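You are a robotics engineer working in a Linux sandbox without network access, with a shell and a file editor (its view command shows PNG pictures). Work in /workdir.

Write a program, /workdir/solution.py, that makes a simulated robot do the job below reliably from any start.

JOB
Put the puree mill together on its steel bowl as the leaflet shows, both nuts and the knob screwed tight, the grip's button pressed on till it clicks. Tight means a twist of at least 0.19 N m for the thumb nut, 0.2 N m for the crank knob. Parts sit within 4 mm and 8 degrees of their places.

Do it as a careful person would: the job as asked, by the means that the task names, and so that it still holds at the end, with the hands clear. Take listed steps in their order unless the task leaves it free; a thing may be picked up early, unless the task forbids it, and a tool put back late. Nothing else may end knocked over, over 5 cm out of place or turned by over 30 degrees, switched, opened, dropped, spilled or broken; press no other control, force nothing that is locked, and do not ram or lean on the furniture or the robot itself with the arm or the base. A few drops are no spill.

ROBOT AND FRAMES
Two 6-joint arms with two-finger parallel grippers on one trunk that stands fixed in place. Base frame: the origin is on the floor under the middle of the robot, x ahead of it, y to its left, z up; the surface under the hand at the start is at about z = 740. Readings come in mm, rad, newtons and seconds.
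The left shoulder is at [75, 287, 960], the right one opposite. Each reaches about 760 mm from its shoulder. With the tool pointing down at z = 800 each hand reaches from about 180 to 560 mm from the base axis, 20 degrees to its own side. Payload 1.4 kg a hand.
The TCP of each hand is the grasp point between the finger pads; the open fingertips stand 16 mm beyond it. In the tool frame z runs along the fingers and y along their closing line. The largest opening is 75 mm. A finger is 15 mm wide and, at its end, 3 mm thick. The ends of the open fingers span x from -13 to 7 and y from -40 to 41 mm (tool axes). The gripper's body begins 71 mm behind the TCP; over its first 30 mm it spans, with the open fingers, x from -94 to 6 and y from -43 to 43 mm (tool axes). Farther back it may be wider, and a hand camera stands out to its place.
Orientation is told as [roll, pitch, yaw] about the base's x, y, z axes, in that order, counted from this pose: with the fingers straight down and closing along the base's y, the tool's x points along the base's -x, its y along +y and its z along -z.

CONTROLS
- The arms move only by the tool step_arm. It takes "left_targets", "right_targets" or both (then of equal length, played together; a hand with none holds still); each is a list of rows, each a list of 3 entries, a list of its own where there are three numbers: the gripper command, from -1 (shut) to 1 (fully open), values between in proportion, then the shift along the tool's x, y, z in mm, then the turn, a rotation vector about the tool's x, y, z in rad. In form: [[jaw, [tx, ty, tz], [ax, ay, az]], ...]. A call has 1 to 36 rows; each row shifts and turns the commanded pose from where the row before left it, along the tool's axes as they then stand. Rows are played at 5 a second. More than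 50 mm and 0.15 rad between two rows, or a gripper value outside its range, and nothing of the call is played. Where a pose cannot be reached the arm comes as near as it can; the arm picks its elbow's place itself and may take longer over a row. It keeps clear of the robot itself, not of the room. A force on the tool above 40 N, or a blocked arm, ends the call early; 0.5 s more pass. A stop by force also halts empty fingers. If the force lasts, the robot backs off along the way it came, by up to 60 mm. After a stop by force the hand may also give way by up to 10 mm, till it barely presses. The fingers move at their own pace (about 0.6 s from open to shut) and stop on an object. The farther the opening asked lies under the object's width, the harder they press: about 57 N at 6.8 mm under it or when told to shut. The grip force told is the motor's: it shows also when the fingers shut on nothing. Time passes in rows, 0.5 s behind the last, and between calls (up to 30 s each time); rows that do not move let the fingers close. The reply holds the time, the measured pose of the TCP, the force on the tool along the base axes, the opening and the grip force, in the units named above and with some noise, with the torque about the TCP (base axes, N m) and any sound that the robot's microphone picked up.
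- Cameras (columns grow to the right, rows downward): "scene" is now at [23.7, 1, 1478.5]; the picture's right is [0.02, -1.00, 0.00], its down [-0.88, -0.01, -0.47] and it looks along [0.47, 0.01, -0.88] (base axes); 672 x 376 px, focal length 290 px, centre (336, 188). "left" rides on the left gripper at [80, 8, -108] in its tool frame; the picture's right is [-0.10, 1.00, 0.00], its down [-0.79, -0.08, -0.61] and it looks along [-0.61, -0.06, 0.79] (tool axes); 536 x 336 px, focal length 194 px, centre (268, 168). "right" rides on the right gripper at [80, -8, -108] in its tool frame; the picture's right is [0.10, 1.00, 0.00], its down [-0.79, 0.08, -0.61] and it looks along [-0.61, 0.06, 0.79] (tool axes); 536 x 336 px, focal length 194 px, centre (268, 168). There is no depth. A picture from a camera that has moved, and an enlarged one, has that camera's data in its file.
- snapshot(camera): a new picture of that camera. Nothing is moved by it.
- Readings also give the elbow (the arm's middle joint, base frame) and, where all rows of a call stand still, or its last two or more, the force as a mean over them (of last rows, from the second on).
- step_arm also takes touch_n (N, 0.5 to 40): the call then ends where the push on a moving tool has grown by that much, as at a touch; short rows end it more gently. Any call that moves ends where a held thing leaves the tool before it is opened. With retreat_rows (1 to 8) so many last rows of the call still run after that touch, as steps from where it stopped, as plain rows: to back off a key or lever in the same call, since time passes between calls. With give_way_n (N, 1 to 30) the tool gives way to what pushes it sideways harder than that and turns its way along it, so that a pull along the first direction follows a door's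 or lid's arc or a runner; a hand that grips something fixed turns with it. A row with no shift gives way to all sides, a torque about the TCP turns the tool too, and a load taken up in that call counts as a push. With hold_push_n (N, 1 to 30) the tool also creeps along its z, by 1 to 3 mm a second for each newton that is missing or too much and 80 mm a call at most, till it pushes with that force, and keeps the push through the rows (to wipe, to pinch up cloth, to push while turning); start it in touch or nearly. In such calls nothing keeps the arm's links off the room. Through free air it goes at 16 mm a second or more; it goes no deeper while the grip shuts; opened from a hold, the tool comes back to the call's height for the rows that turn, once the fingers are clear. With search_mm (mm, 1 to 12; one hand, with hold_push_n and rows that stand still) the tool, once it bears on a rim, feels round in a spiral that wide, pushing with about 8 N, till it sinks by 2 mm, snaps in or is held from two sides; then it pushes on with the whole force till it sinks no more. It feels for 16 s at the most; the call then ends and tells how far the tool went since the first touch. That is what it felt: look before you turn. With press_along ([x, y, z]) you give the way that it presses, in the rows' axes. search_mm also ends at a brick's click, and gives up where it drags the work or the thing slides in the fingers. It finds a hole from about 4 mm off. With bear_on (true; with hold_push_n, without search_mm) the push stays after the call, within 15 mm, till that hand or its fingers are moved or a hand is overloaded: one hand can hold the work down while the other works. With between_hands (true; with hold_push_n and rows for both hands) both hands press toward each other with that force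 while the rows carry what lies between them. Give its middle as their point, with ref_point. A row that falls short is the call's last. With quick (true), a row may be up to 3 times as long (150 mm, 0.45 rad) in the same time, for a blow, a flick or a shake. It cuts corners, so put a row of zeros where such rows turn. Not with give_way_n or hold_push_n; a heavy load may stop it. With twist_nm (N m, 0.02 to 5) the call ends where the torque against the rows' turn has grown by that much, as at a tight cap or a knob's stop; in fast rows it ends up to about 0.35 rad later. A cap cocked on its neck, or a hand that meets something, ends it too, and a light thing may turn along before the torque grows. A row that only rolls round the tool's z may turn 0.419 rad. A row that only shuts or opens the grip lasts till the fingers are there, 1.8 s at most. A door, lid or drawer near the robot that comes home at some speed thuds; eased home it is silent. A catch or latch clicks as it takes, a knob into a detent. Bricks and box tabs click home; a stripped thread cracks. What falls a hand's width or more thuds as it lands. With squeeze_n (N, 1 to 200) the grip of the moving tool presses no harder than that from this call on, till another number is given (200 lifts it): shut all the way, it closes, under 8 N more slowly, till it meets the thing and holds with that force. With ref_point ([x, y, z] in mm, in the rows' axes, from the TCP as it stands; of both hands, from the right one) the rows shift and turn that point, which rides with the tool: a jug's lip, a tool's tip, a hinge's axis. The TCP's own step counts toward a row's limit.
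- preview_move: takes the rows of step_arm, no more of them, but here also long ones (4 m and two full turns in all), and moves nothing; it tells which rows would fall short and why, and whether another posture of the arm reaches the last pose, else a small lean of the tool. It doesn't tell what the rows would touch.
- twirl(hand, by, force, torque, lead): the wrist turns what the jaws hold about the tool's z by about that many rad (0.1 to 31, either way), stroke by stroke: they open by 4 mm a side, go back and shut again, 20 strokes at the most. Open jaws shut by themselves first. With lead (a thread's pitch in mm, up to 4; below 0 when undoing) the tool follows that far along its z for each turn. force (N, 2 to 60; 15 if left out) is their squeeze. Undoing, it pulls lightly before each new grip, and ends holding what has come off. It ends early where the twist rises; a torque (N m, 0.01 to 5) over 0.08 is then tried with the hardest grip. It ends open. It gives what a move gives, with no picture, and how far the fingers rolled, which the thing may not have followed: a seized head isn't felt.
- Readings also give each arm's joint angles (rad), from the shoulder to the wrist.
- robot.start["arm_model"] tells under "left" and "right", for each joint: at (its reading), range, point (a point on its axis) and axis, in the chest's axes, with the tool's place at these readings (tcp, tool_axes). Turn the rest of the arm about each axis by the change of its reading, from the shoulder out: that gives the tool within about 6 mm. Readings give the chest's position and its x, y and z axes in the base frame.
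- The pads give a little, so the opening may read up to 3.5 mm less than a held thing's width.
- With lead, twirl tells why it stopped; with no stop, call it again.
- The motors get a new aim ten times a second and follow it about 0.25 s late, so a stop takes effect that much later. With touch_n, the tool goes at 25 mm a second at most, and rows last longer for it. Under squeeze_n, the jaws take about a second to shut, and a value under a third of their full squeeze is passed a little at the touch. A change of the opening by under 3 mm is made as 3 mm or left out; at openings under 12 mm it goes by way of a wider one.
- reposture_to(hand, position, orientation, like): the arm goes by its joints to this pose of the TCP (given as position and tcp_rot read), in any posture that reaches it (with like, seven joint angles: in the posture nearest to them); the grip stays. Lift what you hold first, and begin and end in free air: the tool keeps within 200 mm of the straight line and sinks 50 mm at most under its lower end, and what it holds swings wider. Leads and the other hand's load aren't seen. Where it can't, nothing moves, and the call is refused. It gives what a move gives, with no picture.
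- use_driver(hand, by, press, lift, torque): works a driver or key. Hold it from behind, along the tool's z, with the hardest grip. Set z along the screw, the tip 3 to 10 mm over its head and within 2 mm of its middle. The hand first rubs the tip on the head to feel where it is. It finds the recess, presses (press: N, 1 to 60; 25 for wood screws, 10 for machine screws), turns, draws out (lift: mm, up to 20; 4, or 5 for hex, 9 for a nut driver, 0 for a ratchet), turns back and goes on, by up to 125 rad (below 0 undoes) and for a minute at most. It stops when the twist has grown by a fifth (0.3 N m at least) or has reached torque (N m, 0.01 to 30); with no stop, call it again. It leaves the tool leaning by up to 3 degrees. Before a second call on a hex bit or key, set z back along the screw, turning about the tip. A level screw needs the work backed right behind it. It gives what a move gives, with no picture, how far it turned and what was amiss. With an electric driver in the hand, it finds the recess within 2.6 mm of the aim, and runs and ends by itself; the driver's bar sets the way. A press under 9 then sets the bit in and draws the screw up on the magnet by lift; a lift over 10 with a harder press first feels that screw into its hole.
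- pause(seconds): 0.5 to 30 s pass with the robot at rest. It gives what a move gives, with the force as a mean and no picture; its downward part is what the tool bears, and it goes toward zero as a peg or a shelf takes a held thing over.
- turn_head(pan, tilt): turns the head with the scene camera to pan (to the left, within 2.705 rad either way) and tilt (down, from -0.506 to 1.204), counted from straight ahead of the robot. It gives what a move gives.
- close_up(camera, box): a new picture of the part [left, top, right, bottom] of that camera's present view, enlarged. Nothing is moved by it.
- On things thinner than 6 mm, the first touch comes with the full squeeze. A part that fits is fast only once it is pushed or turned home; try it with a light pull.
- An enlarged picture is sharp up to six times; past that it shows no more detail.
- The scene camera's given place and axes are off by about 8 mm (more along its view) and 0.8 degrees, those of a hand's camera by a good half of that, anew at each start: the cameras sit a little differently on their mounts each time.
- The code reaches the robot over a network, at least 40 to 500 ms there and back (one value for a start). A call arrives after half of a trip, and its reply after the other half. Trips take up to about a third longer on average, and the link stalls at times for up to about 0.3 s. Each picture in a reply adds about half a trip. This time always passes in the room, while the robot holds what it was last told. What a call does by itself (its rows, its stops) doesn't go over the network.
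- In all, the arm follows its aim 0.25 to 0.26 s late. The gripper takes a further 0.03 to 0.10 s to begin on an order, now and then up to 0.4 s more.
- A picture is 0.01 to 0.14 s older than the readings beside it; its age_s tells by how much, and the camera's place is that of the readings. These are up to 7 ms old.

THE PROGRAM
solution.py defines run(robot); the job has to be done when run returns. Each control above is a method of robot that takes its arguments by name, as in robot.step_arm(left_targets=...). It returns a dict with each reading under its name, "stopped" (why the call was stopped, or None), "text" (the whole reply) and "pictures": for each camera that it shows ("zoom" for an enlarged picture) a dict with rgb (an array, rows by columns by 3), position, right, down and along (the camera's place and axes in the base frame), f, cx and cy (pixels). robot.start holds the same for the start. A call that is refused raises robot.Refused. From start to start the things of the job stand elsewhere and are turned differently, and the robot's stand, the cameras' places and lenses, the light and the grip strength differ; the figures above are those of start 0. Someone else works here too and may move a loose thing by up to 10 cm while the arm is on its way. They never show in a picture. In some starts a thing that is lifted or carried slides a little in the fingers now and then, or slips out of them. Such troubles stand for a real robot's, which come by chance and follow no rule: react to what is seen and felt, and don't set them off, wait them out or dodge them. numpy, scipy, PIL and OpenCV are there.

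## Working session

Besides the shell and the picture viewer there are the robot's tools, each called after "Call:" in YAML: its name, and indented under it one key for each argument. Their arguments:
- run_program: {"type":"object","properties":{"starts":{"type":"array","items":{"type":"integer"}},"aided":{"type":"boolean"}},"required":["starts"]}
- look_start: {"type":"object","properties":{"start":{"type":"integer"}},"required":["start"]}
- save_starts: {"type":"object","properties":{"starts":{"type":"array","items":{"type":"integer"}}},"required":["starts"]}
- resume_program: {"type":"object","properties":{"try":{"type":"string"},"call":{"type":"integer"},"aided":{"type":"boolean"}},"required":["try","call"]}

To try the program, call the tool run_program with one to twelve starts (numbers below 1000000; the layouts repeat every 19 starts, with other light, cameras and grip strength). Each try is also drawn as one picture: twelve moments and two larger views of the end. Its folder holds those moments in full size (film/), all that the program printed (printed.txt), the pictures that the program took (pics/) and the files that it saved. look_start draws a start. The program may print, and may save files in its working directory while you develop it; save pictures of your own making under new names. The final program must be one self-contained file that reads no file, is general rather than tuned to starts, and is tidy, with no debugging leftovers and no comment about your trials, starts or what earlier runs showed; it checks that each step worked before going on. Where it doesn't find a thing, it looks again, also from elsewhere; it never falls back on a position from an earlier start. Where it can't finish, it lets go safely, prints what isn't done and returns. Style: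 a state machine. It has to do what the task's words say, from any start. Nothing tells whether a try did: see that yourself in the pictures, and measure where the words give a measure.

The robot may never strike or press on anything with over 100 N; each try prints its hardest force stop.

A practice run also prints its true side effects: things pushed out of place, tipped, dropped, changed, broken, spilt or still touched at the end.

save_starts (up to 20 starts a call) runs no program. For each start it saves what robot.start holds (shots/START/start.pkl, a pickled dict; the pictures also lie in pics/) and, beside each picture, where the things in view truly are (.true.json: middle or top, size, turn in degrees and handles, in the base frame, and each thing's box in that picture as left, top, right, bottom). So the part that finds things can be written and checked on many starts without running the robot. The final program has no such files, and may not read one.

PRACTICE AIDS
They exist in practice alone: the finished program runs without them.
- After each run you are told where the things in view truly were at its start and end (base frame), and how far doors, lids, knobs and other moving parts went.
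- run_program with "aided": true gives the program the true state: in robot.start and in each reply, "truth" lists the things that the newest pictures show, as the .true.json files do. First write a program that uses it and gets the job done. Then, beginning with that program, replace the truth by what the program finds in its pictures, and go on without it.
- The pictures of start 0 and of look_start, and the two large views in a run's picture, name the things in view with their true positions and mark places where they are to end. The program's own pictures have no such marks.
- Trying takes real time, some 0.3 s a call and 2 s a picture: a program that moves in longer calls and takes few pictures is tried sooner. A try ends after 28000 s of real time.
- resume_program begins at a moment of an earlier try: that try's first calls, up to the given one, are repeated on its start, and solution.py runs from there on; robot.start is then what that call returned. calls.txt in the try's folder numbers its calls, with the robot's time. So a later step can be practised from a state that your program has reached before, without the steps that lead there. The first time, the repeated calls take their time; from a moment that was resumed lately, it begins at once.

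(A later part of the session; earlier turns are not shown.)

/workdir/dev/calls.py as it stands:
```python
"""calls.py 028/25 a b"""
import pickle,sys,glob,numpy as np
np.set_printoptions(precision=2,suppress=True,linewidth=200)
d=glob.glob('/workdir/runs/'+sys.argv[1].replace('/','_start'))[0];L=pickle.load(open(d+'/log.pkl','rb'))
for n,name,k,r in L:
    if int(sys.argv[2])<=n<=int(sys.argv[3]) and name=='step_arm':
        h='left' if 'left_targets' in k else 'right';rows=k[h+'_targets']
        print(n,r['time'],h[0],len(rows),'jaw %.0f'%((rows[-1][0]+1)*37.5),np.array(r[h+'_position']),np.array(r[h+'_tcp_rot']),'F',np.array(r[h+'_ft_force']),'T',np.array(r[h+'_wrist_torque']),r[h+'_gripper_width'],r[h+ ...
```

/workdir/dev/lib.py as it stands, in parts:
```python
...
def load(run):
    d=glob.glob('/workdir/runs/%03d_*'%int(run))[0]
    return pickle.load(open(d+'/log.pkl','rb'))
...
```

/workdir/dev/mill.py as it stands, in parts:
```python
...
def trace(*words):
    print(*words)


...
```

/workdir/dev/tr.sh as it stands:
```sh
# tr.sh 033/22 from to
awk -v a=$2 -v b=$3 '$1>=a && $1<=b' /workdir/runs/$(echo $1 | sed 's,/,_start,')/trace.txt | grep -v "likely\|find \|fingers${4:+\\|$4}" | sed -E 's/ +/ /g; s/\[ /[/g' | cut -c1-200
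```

```bash
cd /workdir; python3 dev/calls.py 042/34 155 171 | cut -c1-170; sh dev/tr.sh 042/34 148 168 | grep -v "==" | cut -c1-200; cat dev/pics.py; python3 dev/pics.py 042/34 161 163 165 167
```

```text
155 314.4 r 5 jaw 0 [ 540.2 -222.8  788.6] [ 0.03 -0.22  0.12] F [-1.1 -1.  -1.5] T [-0.01 -0.06  0.01] 11.0 53.8  
156 322.6 r 36 jaw 0 [350.2 -79.6 919. ] [ 0.01 -0.25  1.48] F [ 0.7  1.1 -0.5] T [-0.01  0.02  0.  ] 11.0 53.7  
157 323.4 r 1 jaw 0 [350.2 -79.6 919. ] [ 0.01 -0.25  1.48] F [0.1 0.9 0.4] T [ 0.03  0.03 -0.01] 11.0 54.4  
162 330.2 r 19 jaw 0 [355.2 -77.5 857.7] [-0.01 -0.27  1.49] F [ 1.1  0.6 -1.3] T [-0.02 -0.02  0.02] 11.0 54.2  
164 334.8 r 18 jaw 0 [352.3 -81.6 857.5] [-0.01 -0.24  1.49] F [ 1.9  0.4 -0.5] T [0.04 0.01 0.  ] 11.0 53.8  
166 339.5 r 18 jaw 0 [348.5 -81.7 855.1] [ 0.01 -0.24  1.48] F [-0.4  0.9 -1.8] T [-0.02 -0.05 -0.02] 11.0 53.9  
168 341.4 r 4 jaw 0 [347.9 -81.7 846.7] [ 0.02 -0.25  1.47] F [4.6 3.7 3.5] T [ 0.07  0.09 -0.02] 11.0 53.8  
169 342.4 r 2 jaw 0 [347.1 -81.7 846.9] [ 0.02 -0.25  1.47] F [2.4 0.9 0.7] T [-0.02 -0.02 -0.04] 11.0 54.2  
170 343.5 r 1 jaw 28 [346.7 -82.2 846.8] [ 0.02 -0.25  1.47] F [ 0.5 -0.3 -0.7] T [-0.03  0.    0.01] 28.2 0.3  
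171 345.5 r 7 jaw 28 [344.1 -83.8 916.9] [ 0.04 -0.24  1.47] F [-2.7 -2.3 -2.3] T [ 0.01 -0.09  0.03] 28.1 0.0  
150 306 look right 531 [0.01 1.12 0.97 0.17 0.02 0.16]
151 306 measure disc True [(0.66, 378)] [0.01 0.14 0. -0. -0. -0. ] [544.53 -226.14 740. ] 6.0 T[544.0, -222.0] z[740.0, 775.0] yaw175.0 tilt0
153 311 look right 473 [0.23 -0.74 -0.36 -0.02 0.04 -0.1 ]
153 311 settle [-0.5 -0.51 -1.35 0. 0. 0. ]
154 313 grips right True 12 11.0 53.8
157 323 grips right True 12 11.0 54.4
158 323 look left 85 [0.14 0.07 0.26 0.02 0.01 -0.03]
160 323 look right 129 [-0.74 1.49 0.56 -0.32 -0.08 0.07]
161 323 hold disc True [(0.56, 571)] [0.08 1. 0.99 0.34 0.15 0.01] [354.68 -81.69 890.28] 83.5 T[352.0, -81.0] z[889.0, 925.0] yaw-108.0 tilt0
161 323 measure hopper True [(0.69, 1330)] [-0.04 -0.11 -0.26 -0. 0. -0.16] [355.15 -82.49 800.17] 98.5 T[352.0, -82.0] z[800.0, 884.0] yaw100.0 tilt0
163 330 look right 99 [0.9 -1.29 -0.49 -0.03 -0.05 -0.12]
163 330 settle [5.58 1.55 0.55 0.01 -0.02 -0. ]
165 335 look right 126 [0.05 -0.25 0.12 -0.09 -0.08 -0.05]
165 335 settle [2.75 -2.74 0.65 -0.02 -0.01 0. ]
167 340 look right 103 [-0.03 0.39 0.02 0.06 0.09 0.05]
167 340 settle [-1.06 -2.36 -1.65 -0.01 0. -0. ]
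168 341 grips right True 12 11.0 53.8
"""pics.py 028/32 call... : the pictures of these calls"""
from lib import *
d=glob.glob('/workdir/runs/'+sys.argv[1].replace('/','_start'))[0]
calls=[int(l.split()[0]) for l in open(d+'/calls.txt') if 'snapshot' in l or 'close_up' in l]
files=[f for f in sorted(glob.glob(d+'/pics/*.png'),key=lambda f:int(os.path.basename(f).split('_')[0]))]
m=dict(zip(calls[::-1],files[::-1]));ims=[]
for n in map(int,sys.argv[2:]):
    im=np.ascontiguousarray(bright(cv2.imread(m[n])[...,::-1]));im=cv2.resize(im,(536,int(536*im.shape[0]/im.shape[1])),interpolation=cv2.INTER_AREA);cv2.putText(im,str(n),(3,14),0,.5,(255,255,0));ims.append(im)
save_img(ims,min(len(ims),3 if len(ims)!=4 else 2))
```

View /workdir/m.png

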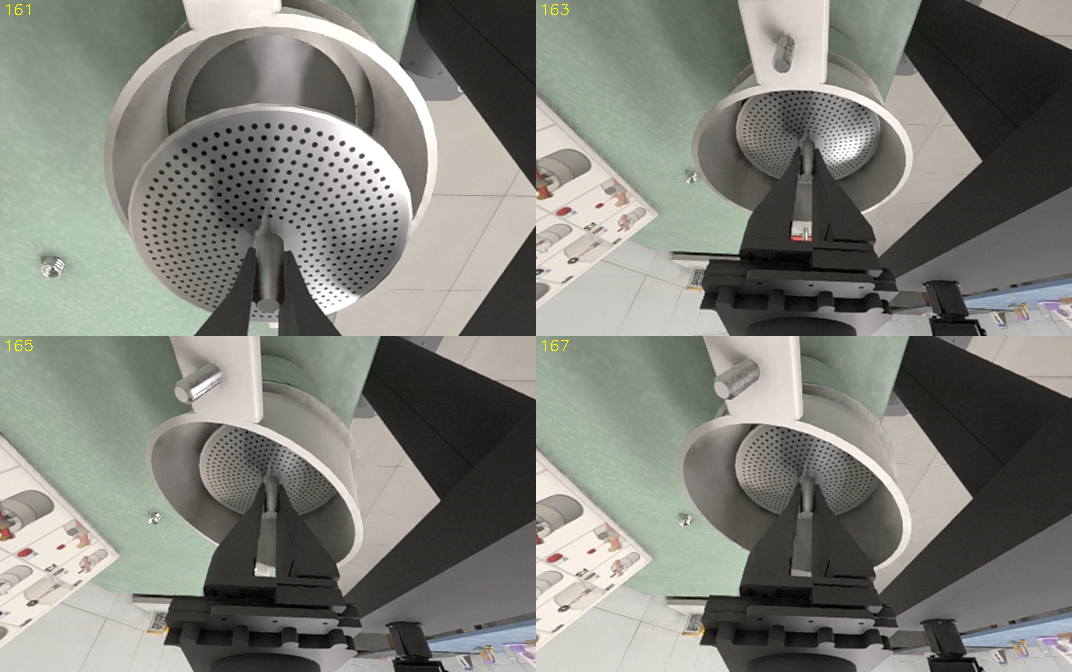

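```bash
cd /workdir; python3 - <<'E'
import pickle,sys,glob,re,numpy as np
for d in sorted(glob.glob('/workdir/runs/0[34][239]*')):
  try: L={n:(name,k,r) for n,name,k,r in pickle.load(open(d+'/log.pkl','rb'))}
  except Exception: continue
  for l in open(d+'/trace.txt'):
    m=re.match(r'(\d+) \d+ == CHECK (\w+) disc',l)
    if m:
        n=int(m[1]);s=m[2];p=[np.array(L[i][2][s+'_position']) for i in (n-5,n-3,n-2,n-1)]
        print(d[14:],s,*[np.round(x-p[0],1) for x in p[1:]])
E
sh dev/tr.sh 042/25 900 931 | cut -c1-200; sh dev/tr.sh 042/25 203 207 | cut -c1-200;  sh dev/tr.sh 042/25 536 546 look| cut -c1-200; python3 dev/calls.py 042/25 538 546 | cut -c1-130
```

```text
033_start25 right [  1.5   1.3 -15. ] [  1.1   1.2 -15.2] [  1.9   1.1 -15.4]
039_start38 right [  0.3   1.2 -14. ] [ -0.1   1.4 -14.3] [  0.1   1.  -14.5]
039_start44 right [  2.1   0.9 -13.5] [  1.8   0.9 -13.5] [  2.7   1.5 -13. ]
039_start57 right [  1.2   2.2 -12.9] [  1.3   2.  -12.7] [  1.    2.3 -12.8]
042_start25 right [  3.4   3.6 -15. ] [  2.1   2.5 -16.2] [  2.2   2.4 -16.3]
042_start32 right [ -0.4   0.5 -16.6] [ -0.3   0.4 -16.6] [ -0.4   0.5 -16.5]
042_start34 right [-0.6  0.  -8.4] [-1.4  0.  -8.2] [-1.8 -0.5 -8.3]
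042_start38 right [  0.7   1.2 -16.7] [  0.7   1.1 -16.4] [  0.3   0.7 -17.7]
901 1530 look right NOMATCH [0. 0. 0. 0. 0. 0.]
901 1530 settle [-0.65 -1.57 1.93 -0. -0. 0.01]
903 1536 look right NOMATCH [0. 0. 0. 0. 0. 0.]
903 1536 settle [-0.3 0.1 0.81 -0. 0. -0. ]
904 1539 grips right True 30 29.5 53.7
905 1539 look left 193 [0.11 0.28 -0.13 -0.05 0. -0.02]
906 1539 measure hopper True [(0.82, 595)] [0.7 -4.19 1.99 -1.49 -0.3 0.13] [328.94 -17.75 802.41] 106.2 T[327.0, -17.0] z[799.0, 889.0] yaw108.0 tilt2
906 1539 raised 4.1 1.5
906 1539 measure crank True [(0.59, 177)] [0.21 0.51 -0.01 0. -0.01 -0.3 ] [328.01 -14.58 880.63] 105.4 T[319.0, 8.0] z[878.0, 934.0] yaw106.0 tilt2
906 1539 == INSERT left button
908 1544 look left 167 [0.13 0.53 0.39 -0. -0.03 0.16]
908 1544 settle [3.64 -4.37 2.03 -0. -0. 0. ]
910 1548 look left 161 [0.1 -0.44 -0.53 0.02 0.06 -0.1 ]
910 1548 settle [0.65 -1.18 -0.58 -0. -0. 0. ]
911 1552 down 0.0 7.4
912 1552 look left 160 [-0.71 -0.39 0.34 -0.02 -0.18 0.07]
912 1552 stuck 7.7
915 1560 look left 154 [0.21 0.01 0.26 0.12 0.13 -0.12]
915 1560 stuck 8.0
918 1569 look left 163 [1.16 1.2 -0.7 -0.2 -0.06 0.22]
918 1569 stuck 7.7
921 1577 look left 167 [-0.3 -0.51 0.48 0.11 0.05 -0.14]
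921 1577 stuck 8.0
921 1577 grips left True 17 16.0 53.9
924 1581 == ALIGN left button
925 1586 grips left True 17 16.0 54.4
928 1590 look left 178 [-0.68 -0.09 -0.66 -0.05 -0.02 0.08]
930 1590 look right NOMATCH [0. 0. 0. 0. 0. 0.]
931 1590 hold button True [(0.57, 385)] [0.13 0.41 0.31 0.35 -0.15 -0. ] [314.91 34.16 947.58] -104.9 T[313.0, 33.0] z[946.0, 961.0] yaw113.0 tilt1
931 1590 measure crank False [(0.19, 259), (0.08, 343)] [0. 0. 0. 0. 0. 0.] [328.43 -16.61 878.28] 105.4 T[318.0, 6.0] z[878.0, 932.0] yaw109.0 tilt0
931 1590 ## Setback: the crank is not seen where it was.
931 1590 == FINISH left button
206 385 look left 358 [0.13 0.14 -0.02 0.08 0.07 -0.03]
207 385 measure spring False [(0.02, 293), (0.04, 258)] [0. 0. 0. 0. 0. 0.] [412.71 109.07 740. ] 3.0 T[479.0, 163.0] z[740.0, 755.0] yaw-82.0 tilt0
207 385 ## Setback: the spring is not seen where it was.
207 385 == RECOVER
538 968 measure hopper True [(0.64, 528)] [0.01 0.52 0.03 0.25 -0.01 -0.04] [337.16 -25.34 802.81] 109.7 T[336.0, -27.0] z[798.0, 891.0] yaw110.0 tilt2
538 968 raised 5.5 2.3
538 968 measure right nut True [(0.74, 228)] [-0.01 0.21 0.29 -0. -0. -0. ] [366.58 -108.89 871.42] 109.7 T[366.0, -109.0] z[871.0, 886.0] yaw-4.0 tilt2
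538 968 nut [-0.83 -0. 0.17] [1.42 -1.83 0.16]
540 970 tighten 1.61 0.38 0.08 [-1.01 -1.98 -1.75 -0. 0.01 0.05]
541 971 tighten 1.51 0.38 0.08 [-0.63 -3.01 -1.75 -0.01 0.01 0.06]
542 972 tighten 1.41 0.6 0.08 [-0.42 -3.14 -1.76 -0.01 0.01 0.07]
542 972 stroke 12 True 1.47 0.6 24.2 54.4 None
546 976 ## Setback: the right arm stopped: out of reach.
546 976 == RECOVER
539 969.5 r 1 jaw 0 [ 368.2 -108.2  890. ] [-0.01 -0.06  2.45] F [1.8 0.1 0.3] T [-0.08  0.12 -0.04] 24.5 54.5  
540 970.5 r 1 jaw 0 [ 366.8 -107.8  890.1] [ 0.   -0.07  2.24] F [ 1.4 -2.4  0.2] T [0.01 0.1  0.38] 24.4 53.6  
541 971.3 r 1 jaw 0 [ 367.2 -109.   890.1] [ 0.01 -0.07  2.16] F [-0.6 -2.7  0.6] T [-0.07  0.03  0.38] 24.2 53.8  
542 972.1 r 1 jaw 0 [ 367.4 -109.3  890.1] [ 0.02 -0.07  2.06] F [-6.1 -6.3 -0.2] T [ 0.09 -0.11  0.6 ] 24.2 54.4  
543 973.5 r 1 jaw 42 [ 366.9 -108.7  890.2] [ 0.02 -0.07  2.06] F [0.  0.6 0.2] T [ 0.02 -0.01  0.04] 42.1 0.0  
544 974.4 r 1 jaw 42 [ 368.6 -107.5  894.2] [ 0.02 -0.07  2.05] F [0.4 0.3 0.4] T [-0.02  0.04  0.06] 42.1 0.1  
545 975.2 r 1 jaw 42 [ 368.3 -106.7  894. ] [ 0.01 -0.07  2.05] F [-0.5 -0.8  0.9] T [0.02 0.03 0.02] 42.1 0.1  
546 976.5 r 3 jaw 42 [ 367.3 -107.7  913.3] [ 0.03 -0.06  2.05] F [-3.7 -3.5 -3. ] T [ 0.04 -0.04  0.03] 42.1 0.0  
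```

```bash
cd /workdir; python3 - <<'E'
import pickle,numpy as np
L=pickle.load(open('/workdir/runs/042_start25/log.pkl','rb'))
for n,name,k,r in L:
    if 908<=n<=922 and r.get('truth'):
        T={t['name']:t for t in r['truth']}
        print(n,name[:4],*[(T[x]['centre'],T[x]['tilt']) for x in ('grip button','wooden grip','mill crank') if x in T],r.get('left_ft_force'),r.get('heard'))
E
sh dev/tr.sh 042/25 889 899 | cut -c1-170; grep -c NOMATCH runs/042*/trace.txt; python3 dev/pics.py 042/25 912 929 930 931
```

```text
908 snap ([316.0, 30.0, 946.0], 2) ([309.0, 33.0, 907.0], 2) ([318.0, 8.0, 906.0], 2) None None
909 step ([313.0, 33.0, 944.0], 2) ([309.0, 33.0, 907.0], 2) ([318.0, 8.0, 906.0], 2) [0.6, 0.0, 0.2] None
910 snap ([313.0, 33.0, 944.0], 2) ([309.0, 33.0, 907.0], 2) ([318.0, 8.0, 906.0], 2) None None
911 step ([312.0, 34.0, 940.0], 2) ([309.0, 33.0, 907.0], 2) ([318.0, 8.0, 906.0], 2) [0.0, -0.6, 2.1] None
912 snap ([312.0, 34.0, 940.0], 2) ([309.0, 33.0, 907.0], 2) ([318.0, 8.0, 906.0], 2) None None
913 step ([312.0, 33.0, 946.0], 2) ([309.0, 33.0, 907.0], 2) ([318.0, 8.0, 906.0], 2) [-6.2, 5.1, -3.0] None
914 step ([313.0, 34.0, 939.0], 2) ([309.0, 33.0, 907.0], 2) ([318.0, 8.0, 906.0], 2) [0.2, -0.5, 2.7] None
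915 snap ([313.0, 34.0, 939.0], 2) ([309.0, 33.0, 907.0], 2) ([318.0, 8.0, 906.0], 2) None None
916 step ([314.0, 34.0, 945.0], 2) ([309.0, 33.0, 907.0], 2) ([318.0, 8.0, 906.0], 2) [-1.9, 2.0, -1.0] None
917 step ([314.0, 34.0, 940.0], 2) ([309.0, 33.0, 907.0], 2) ([318.0, 8.0, 906.0], 2) [-0.1, -1.5, 4.0] None
918 snap ([314.0, 34.0, 940.0], 2) ([309.0, 33.0, 907.0], 2) ([318.0, 8.0, 906.0], 2) None None
919 step ([314.0, 33.0, 945.0], 2) ([309.0, 33.0, 907.0], 2) ([318.0, 8.0, 906.0], 2) [4.4, -1.6, 0.5] None
920 step ([313.0, 33.0, 940.0], 2) ([309.0, 33.0, 907.0], 2) ([318.0, 8.0, 906.0], 2) [1.1, -1.1, 4.0] None
921 snap ([313.0, 33.0, 940.0], 2) ([309.0, 33.0, 907.0], 2) ([318.0, 8.0, 906.0], 2) None None
922 step ([313.0, 32.0, 955.0], 2) ([309.0, 33.0, 907.0], 2) ([318.0, 8.0, 906.0], 2) [-1.8, 1.0, -1.0] None
889 1505 look left 730 [-0.04 -0.05 -0.03 -0.08 0.02 -0.01]
889 1505 settle [0.41 0.26 -0.33 -0. -0. 0. ]
890 1506 grips left True 17 16.0 54.4
891 1508 == ALIGN left button
893 1517 grips left True 17 16.0 54.5
894 1517 look left 200 [-0.91 -0.68 -0.13 0.15 -0.03 -0.08]
896 1517 look right 34 [0.69 2.15 2.32 -0.35 0.41 -0.04]
897 1517 hold button True [(0.71, 347)] [0.08 1.16 1.05 0.07 0.09 -0. ] [337.97 16.24 915.87] -105.4 T[336.0, 16.0] z[915.0, 929.0] yaw113.0 tilt0
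897 1517 measure crank True [(0.48, 310), (0.1, 330)] [-0.16 0.32 0.51 -0. 0. 0.94] [327.52 -12.93 878.71] 105.5 T[319.0, 9.0] z[878.0, 932.0] yaw106.0 tilt0
897 1517 == BRACE left button
899 1526 look right 35 [0.73 -0.07 -0.2 0.05 -0.24 -0.08]
runs/042_start25/trace.txt:8
runs/042_start32/trace.txt:1
runs/042_start34/trace.txt:0
runs/042_start38/trace.txt:5
```

View /workdir/m.png

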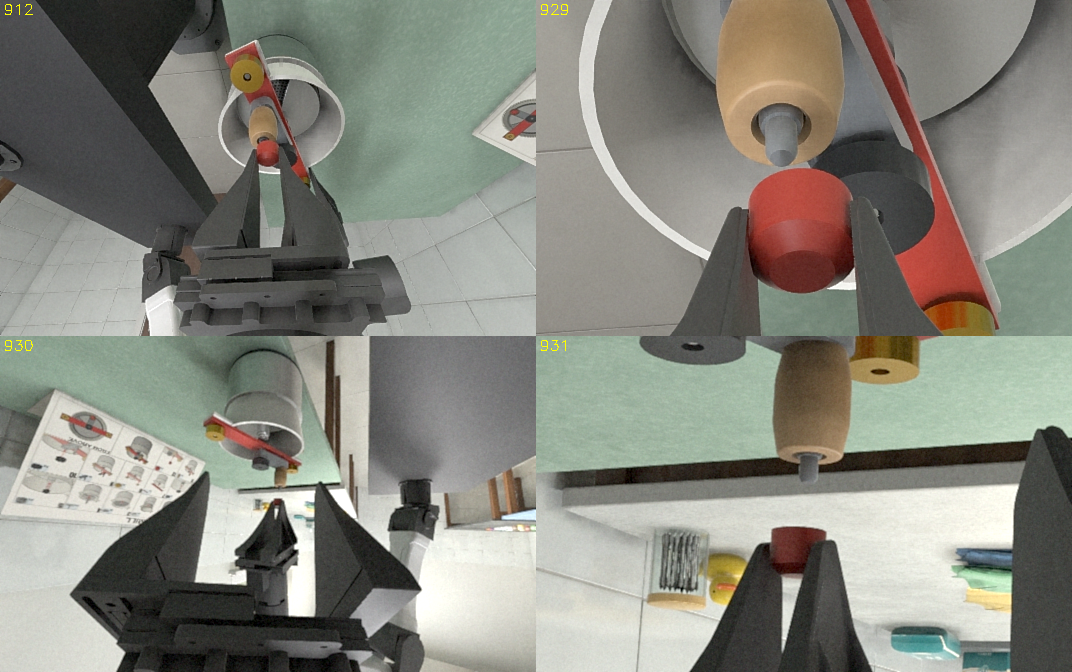

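```bash
cd /workdir; ls; wc -l src/*.py; cat src/10_geometry.py src/20_table.py
```

```text
dev
lay.py
layouts.txt
m.png
m0.png
m1.png
mont.py
pics
runs
shots
solution.py
src
start0
   128 src/10_geometry.py
   146 src/20_table.py
   126 src/30_shapes.py
   288 src/35_parts.py
   149 src/40_fit.py
   107 src/45_census.py
   285 src/50_arm.py
   306 src/60_bench.py
   243 src/70_plan.py
   223 src/80_skills.py
   274 src/90_machine.py
  2275 total
"""Assembles the puree mill on its bowl.

The scene camera maps the table's speckle; each picture of a hand camera is
matched to that map, which tells where the hand truly is.  Parts are located by
fitting the edges of their shapes to the pictures.  Lengths are in mm, angles
in rad, and poses are 4 x 4 matrices in the frame of the table map.
"""
import collections
import enum
import functools
import itertools

import cv2
import numpy as np
from scipy import ndimage
from scipy.optimize import least_squares
from scipy.spatial.distance import cdist
from scipy.spatial.transform import Rotation

TABLE_Z = 740.0
UP = np.array([0.0, 0.0, 1.0])
DEG = np.pi / 180
TOOL_DOWN = np.diag([-1.0, 1.0, -1.0])
FULL_OPENING = 75.0
SIDES = {"left": 1, "right": -1}


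class Setback(Exception):
    """A step did not work out; the state machine decides how to go on."""


# ---------------------------------------------------------------- geometry

def frame(rotation=np.eye(3), position=(0, 0, 0)):
    pose = np.eye(4)
    pose[:3, :3] = rotation
    pose[:3, 3] = position
    return pose


def turn(rotvec):
    return cv2.Rodrigues(np.asarray(rotvec, float))[0]


def rotvec_of(rotation):
    return Rotation.from_matrix(rotation).as_rotvec()


def inverse(pose):
    return frame(pose[:3, :3].T, -pose[:3, :3].T @ pose[:3, 3])


def apply(pose, points):
    return np.asarray(points, float) @ pose[:3, :3].T + pose[:3, 3]


def upright(x, y, z=TABLE_Z, yaw=0.0):
    return frame(turn(UP * yaw), (x, y, z))


def spun(yaw):
    return frame(turn(UP * yaw))


def on_table(pose):
    return pose[2, 3] < TABLE_Z + 40


def tool_pose(position, yaw=0.0, lean=0.0):
    """Fingers down, the camera looking toward yaw; lean swings the fingers that way."""
    return frame(turn(UP * yaw) @ turn([0, -lean, 0]) @ TOOL_DOWN, position)


def shifted(pose, shift):
    return frame(pose[:3, :3], pose[:3, 3] + shift)


def backed(tool, distance):
    """The tool's pose drawn back along its fingers."""
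    return shifted(tool, -distance * tool[:3, 2])


def nudged(pose, change):
    """The pose shifted by change[:3] and turned about its own origin by change[3:]."""
    return frame(turn(change[3:]) @ pose[:3, :3], pose[:3, 3] + change[:3])


def change_between(start, end):
    return np.r_[end[:3, 3] - start[:3, 3], rotvec_of(end[:3, :3] @ start[:3, :3].T)]


def yaw_of(pose):
    return np.arctan2(pose[1, 0] - pose[0, 1], pose[0, 0] + pose[1, 1])


def tilt_of(pose):
    return np.arccos(np.clip(pose[2, 2], -1, 1))


def bearing(vector):
    return np.arctan2(vector[1], vector[0])


def heading(angle):
    return np.array([np.cos(angle), np.sin(angle), 0.0])


def wrapped(angle, period=2 * np.pi):
    return (angle + period / 2) % period - period / 2


def norm(vectors):
    return np.linalg.norm(vectors, axis=-1)


def unit(vectors):
    return vectors / np.maximum(norm(vectors), 1e-9)[..., None]


def blurred(image, sigma):
    return cv2.GaussianBlur(image, (0, 0), sigma)


def peak_offset(before, at, after):
    """Where a parabola through three samples peaks, counted from the middle one."""
    return 0.5 * (before - after) / np.minimum(before - 2 * at + after, -1e-9)


# ---------------------------------------------------------------- pictures and the table map

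class View:
    """A picture with its camera's pose and lens."""

    def __init__(self, picture, pose=None):
        self.rgb = np.asarray(picture["rgb"], np.uint8)
        self.f = picture["f"]
        self.centre = np.array([picture["cx"], picture["cy"]]) - 0.5
        self.size = np.array(self.rgb.shape[1::-1])
        axes = np.column_stack([picture["right"], picture["down"], picture["along"]])
        self.told_pose = frame(Rotation.from_matrix(axes).as_matrix(), picture["position"])
        self.pose = self.told_pose if pose is None else pose
        self.matched = None
        self.edge_cache = {}

    def smooth(self):
        return blurred(self.rgb.astype(np.float32), 0.7)

    def edge_maps(self, step, border):
        """The strength of edges in each of eight directions, in cells of step pixels and with an empty border."""
        if (step, border) not in self.edge_cache:
            small = cv2.resize(self.smooth, None, fx=1 / step, fy=1 / step, interpolation=cv2.INTER_AREA)
            across, down = (cv2.Sobel(small, cv2.CV_32F, *order) / 8 for order in ((1, 0), (0, 1)))
            slopes = [norm(across * float(np.cos(angle)) + down * float(np.sin(angle))) for angle in np.arange(8) * np.pi / 8]
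            self.edge_cache[step, border] = [
                np.pad(edge_strength(np.maximum(slopes[i] - slopes[i - 4], 0), small.mean(axis=2)), border) for i in range(8)]
        return self.edge_cache[step, border]

    def project(self, points, pose=None):
        local = apply(inverse(self.pose if pose is None else pose), points)
        return self.centre + self.f * local[..., :2] / np.maximum(local[..., 2:], 1.0)

    def rays(self, pixels, pose=None):
        flat = (np.asarray(pixels, float) - self.centre) / self.f
        rotation = (self.pose if pose is None else pose)[:3, :3]
        return flat @ rotation[:, :2].T + rotation[:, 2]

    def on_level(self, pixels, z=TABLE_Z, pose=None):
        eye = (self.pose if pose is None else pose)[:3, 3]
        rays = self.rays(pixels, pose)
        return eye + rays * (z - eye[2]) / rays[..., 2:]

    def shows(self, pixels, border=0):
        return np.all((pixels >= border) & (pixels <= self.size - 1 - border), axis=-1)

    def from_above(self, corner, shape, z=TABLE_Z):
        """The picture laid on a level, 1 mm a cell (rows along x), and the cells it covers."""
        back = inverse(self.pose)
        lens = np.array([[self.f, 0, self.centre[0]], [0, self.f, self.centre[1]], [0, 0, 1]])
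        warp = lens @ np.column_stack([back[:3, 1], back[:3, 0], apply(back, [*corner, z])])
        flags = cv2.INTER_LINEAR | cv2.WARP_INVERSE_MAP
        size = (int(shape[1]), int(shape[0]))
        covered = cv2.warpPerspective(np.full(self.rgb.shape[:2], 255, np.uint8), warp, size, flags=flags)
        depth = warp[2, 0] * np.arange(size[0]) + warp[2, 1] * np.arange(size[1])[:, None] + warp[2, 2]
        return cv2.warpPerspective(self.rgb, warp, size, flags=flags), (covered == 255) & (depth > 0)


def edge_strength(slope, brightness):
    """From 0 for grain to 1 for a clear edge."""
    ratio = (slope / (2.0 + 0.03 * brightness)) ** 2
    return ratio / (1 + ratio)


def log_colours(rgb, sigma=1.0):
    return np.log(blurred(rgb.astype(np.float32), sigma) + 4)


def greenness(logs):
    return logs[..., 1] - 0.5 * (logs[..., 0] + logs[..., 2])


def speckle(rgb, covered):
    """The fine grain of the green table top at even contrast, and where it is seen."""
    logs = log_colours(rgb)
    grey = logs.mean(axis=2)
    bare = covered & (greenness(logs) > 0.07) & (np.abs(grey - blurred(grey, 2.3)) < 0.09)
    bare = cv2.erode(bare.astype(np.float32), np.ones((5, 5), np.uint8))

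    def local_mean(values, sigma):
        return blurred(values * bare, sigma) / np.maximum(blurred(bare, sigma), 1e-3)

    grain = grey - local_mean(grey, 3.5)
    return np.clip(grain / np.sqrt(local_mean(grain ** 2, 8) + 1e-6), -2.5, 2.5) * bare, bare


class TableMap:
    """The table top seen from above; it locates any camera that sees enough of it."""

    CORNER = np.array([0, -900])
    SHAPE = np.array([1000, 1800])

    def __init__(self, views):
        grain, count = np.zeros((2, *self.SHAPE), np.float32)
        for view in views:
            part, bare = speckle(*view.from_above(self.CORNER, self.SHAPE))
            grain += part
            count += bare
        self.grain = grain / np.maximum(count, 1)
        self.bare = count > 0

    def matches(self, view, reach, half, spacing):
        """Pixels of the view and the table points that they show, sought within reach."""
        eye = view.pose[:3, 3]
        span = np.clip(2.2 * (eye[2] - TABLE_Z), 200, 480)
        border = half + reach
        low = np.maximum(eye[:2] - span - self.CORNER, border).astype(int)
        high = np.minimum(eye[:2] + span - self.CORNER, self.SHAPE - border - 1).astype(int)
        grain, bare = speckle(*view.from_above(self.CORNER + low, high - low))
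        filled = cv2.blur(bare, (2 * half + 1, 2 * half + 1))
        seen, true = [], []
        for row, col in itertools.product(*(range(half, n - half, spacing) for n in grain.shape)):
            if filled[row, col] < 0.75:
                continue
            r, c = low + (row, col)
            score = cv2.matchTemplate(self.grain[r - border:r + border + 1, c - border:c + border + 1],
                                      grain[row - half:row + half + 1, col - half:col + half + 1], cv2.TM_CCORR)
            i, j = np.unravel_index(score.argmax(), score.shape)
            if 0 < min(i, j) and max(i, j) < 2 * reach and score[i, j] > 0.22 * (2 * half + 1) ** 2:
                offset = (i + peak_offset(*score[i - 1:i + 2, j]), j + peak_offset(*score[i, j - 1:j + 2]))
                seen.append([*(self.CORNER + (r, c)), TABLE_Z])
                true.append([*(self.CORNER + (r, c) + offset - reach), TABLE_Z])
        return view.project(np.reshape(seen, (-1, 3))), np.reshape(true, (-1, 3))

    def locate(self, view, reach):
        """Corrects view.pose; returns the matched pixels and points, or None with the pose kept."""
        guess = view.pose
        spacing = int(np.clip((guess[2, 3] - TABLE_Z) / 12, 8, 20))
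        for stage in range(3):
            pixels, points = self.matches(view, 4, 14, spacing) if stage else self.matches(view, reach, 18, spacing + 8)
            if len(points) < 10:
                break
            warp, agree = cv2.findHomography(view.on_level(pixels)[:, :2], points[:, :2], cv2.RANSAC, 0.9 if stage else 2)
            if warp is None or agree.sum() < 10:
                break
            pixels, points = pixels[agree.ravel() > 0], points[agree.ravel() > 0]
            fit = least_squares(lambda x: (view.project(points, nudged(view.pose, x)) - pixels).ravel(),
                                np.zeros(6), loss="soft_l1", f_scale=0.3, x_scale=[1, 1, 1, .005, .005, .005])
            view.pose = nudged(view.pose, fit.x)
            if stage and agree.sum() >= 25 and agree.mean() > 0.5 and norm(fit.x[:3]) < 1.5:
                return pixels, points
        view.pose = guess
        return None
```

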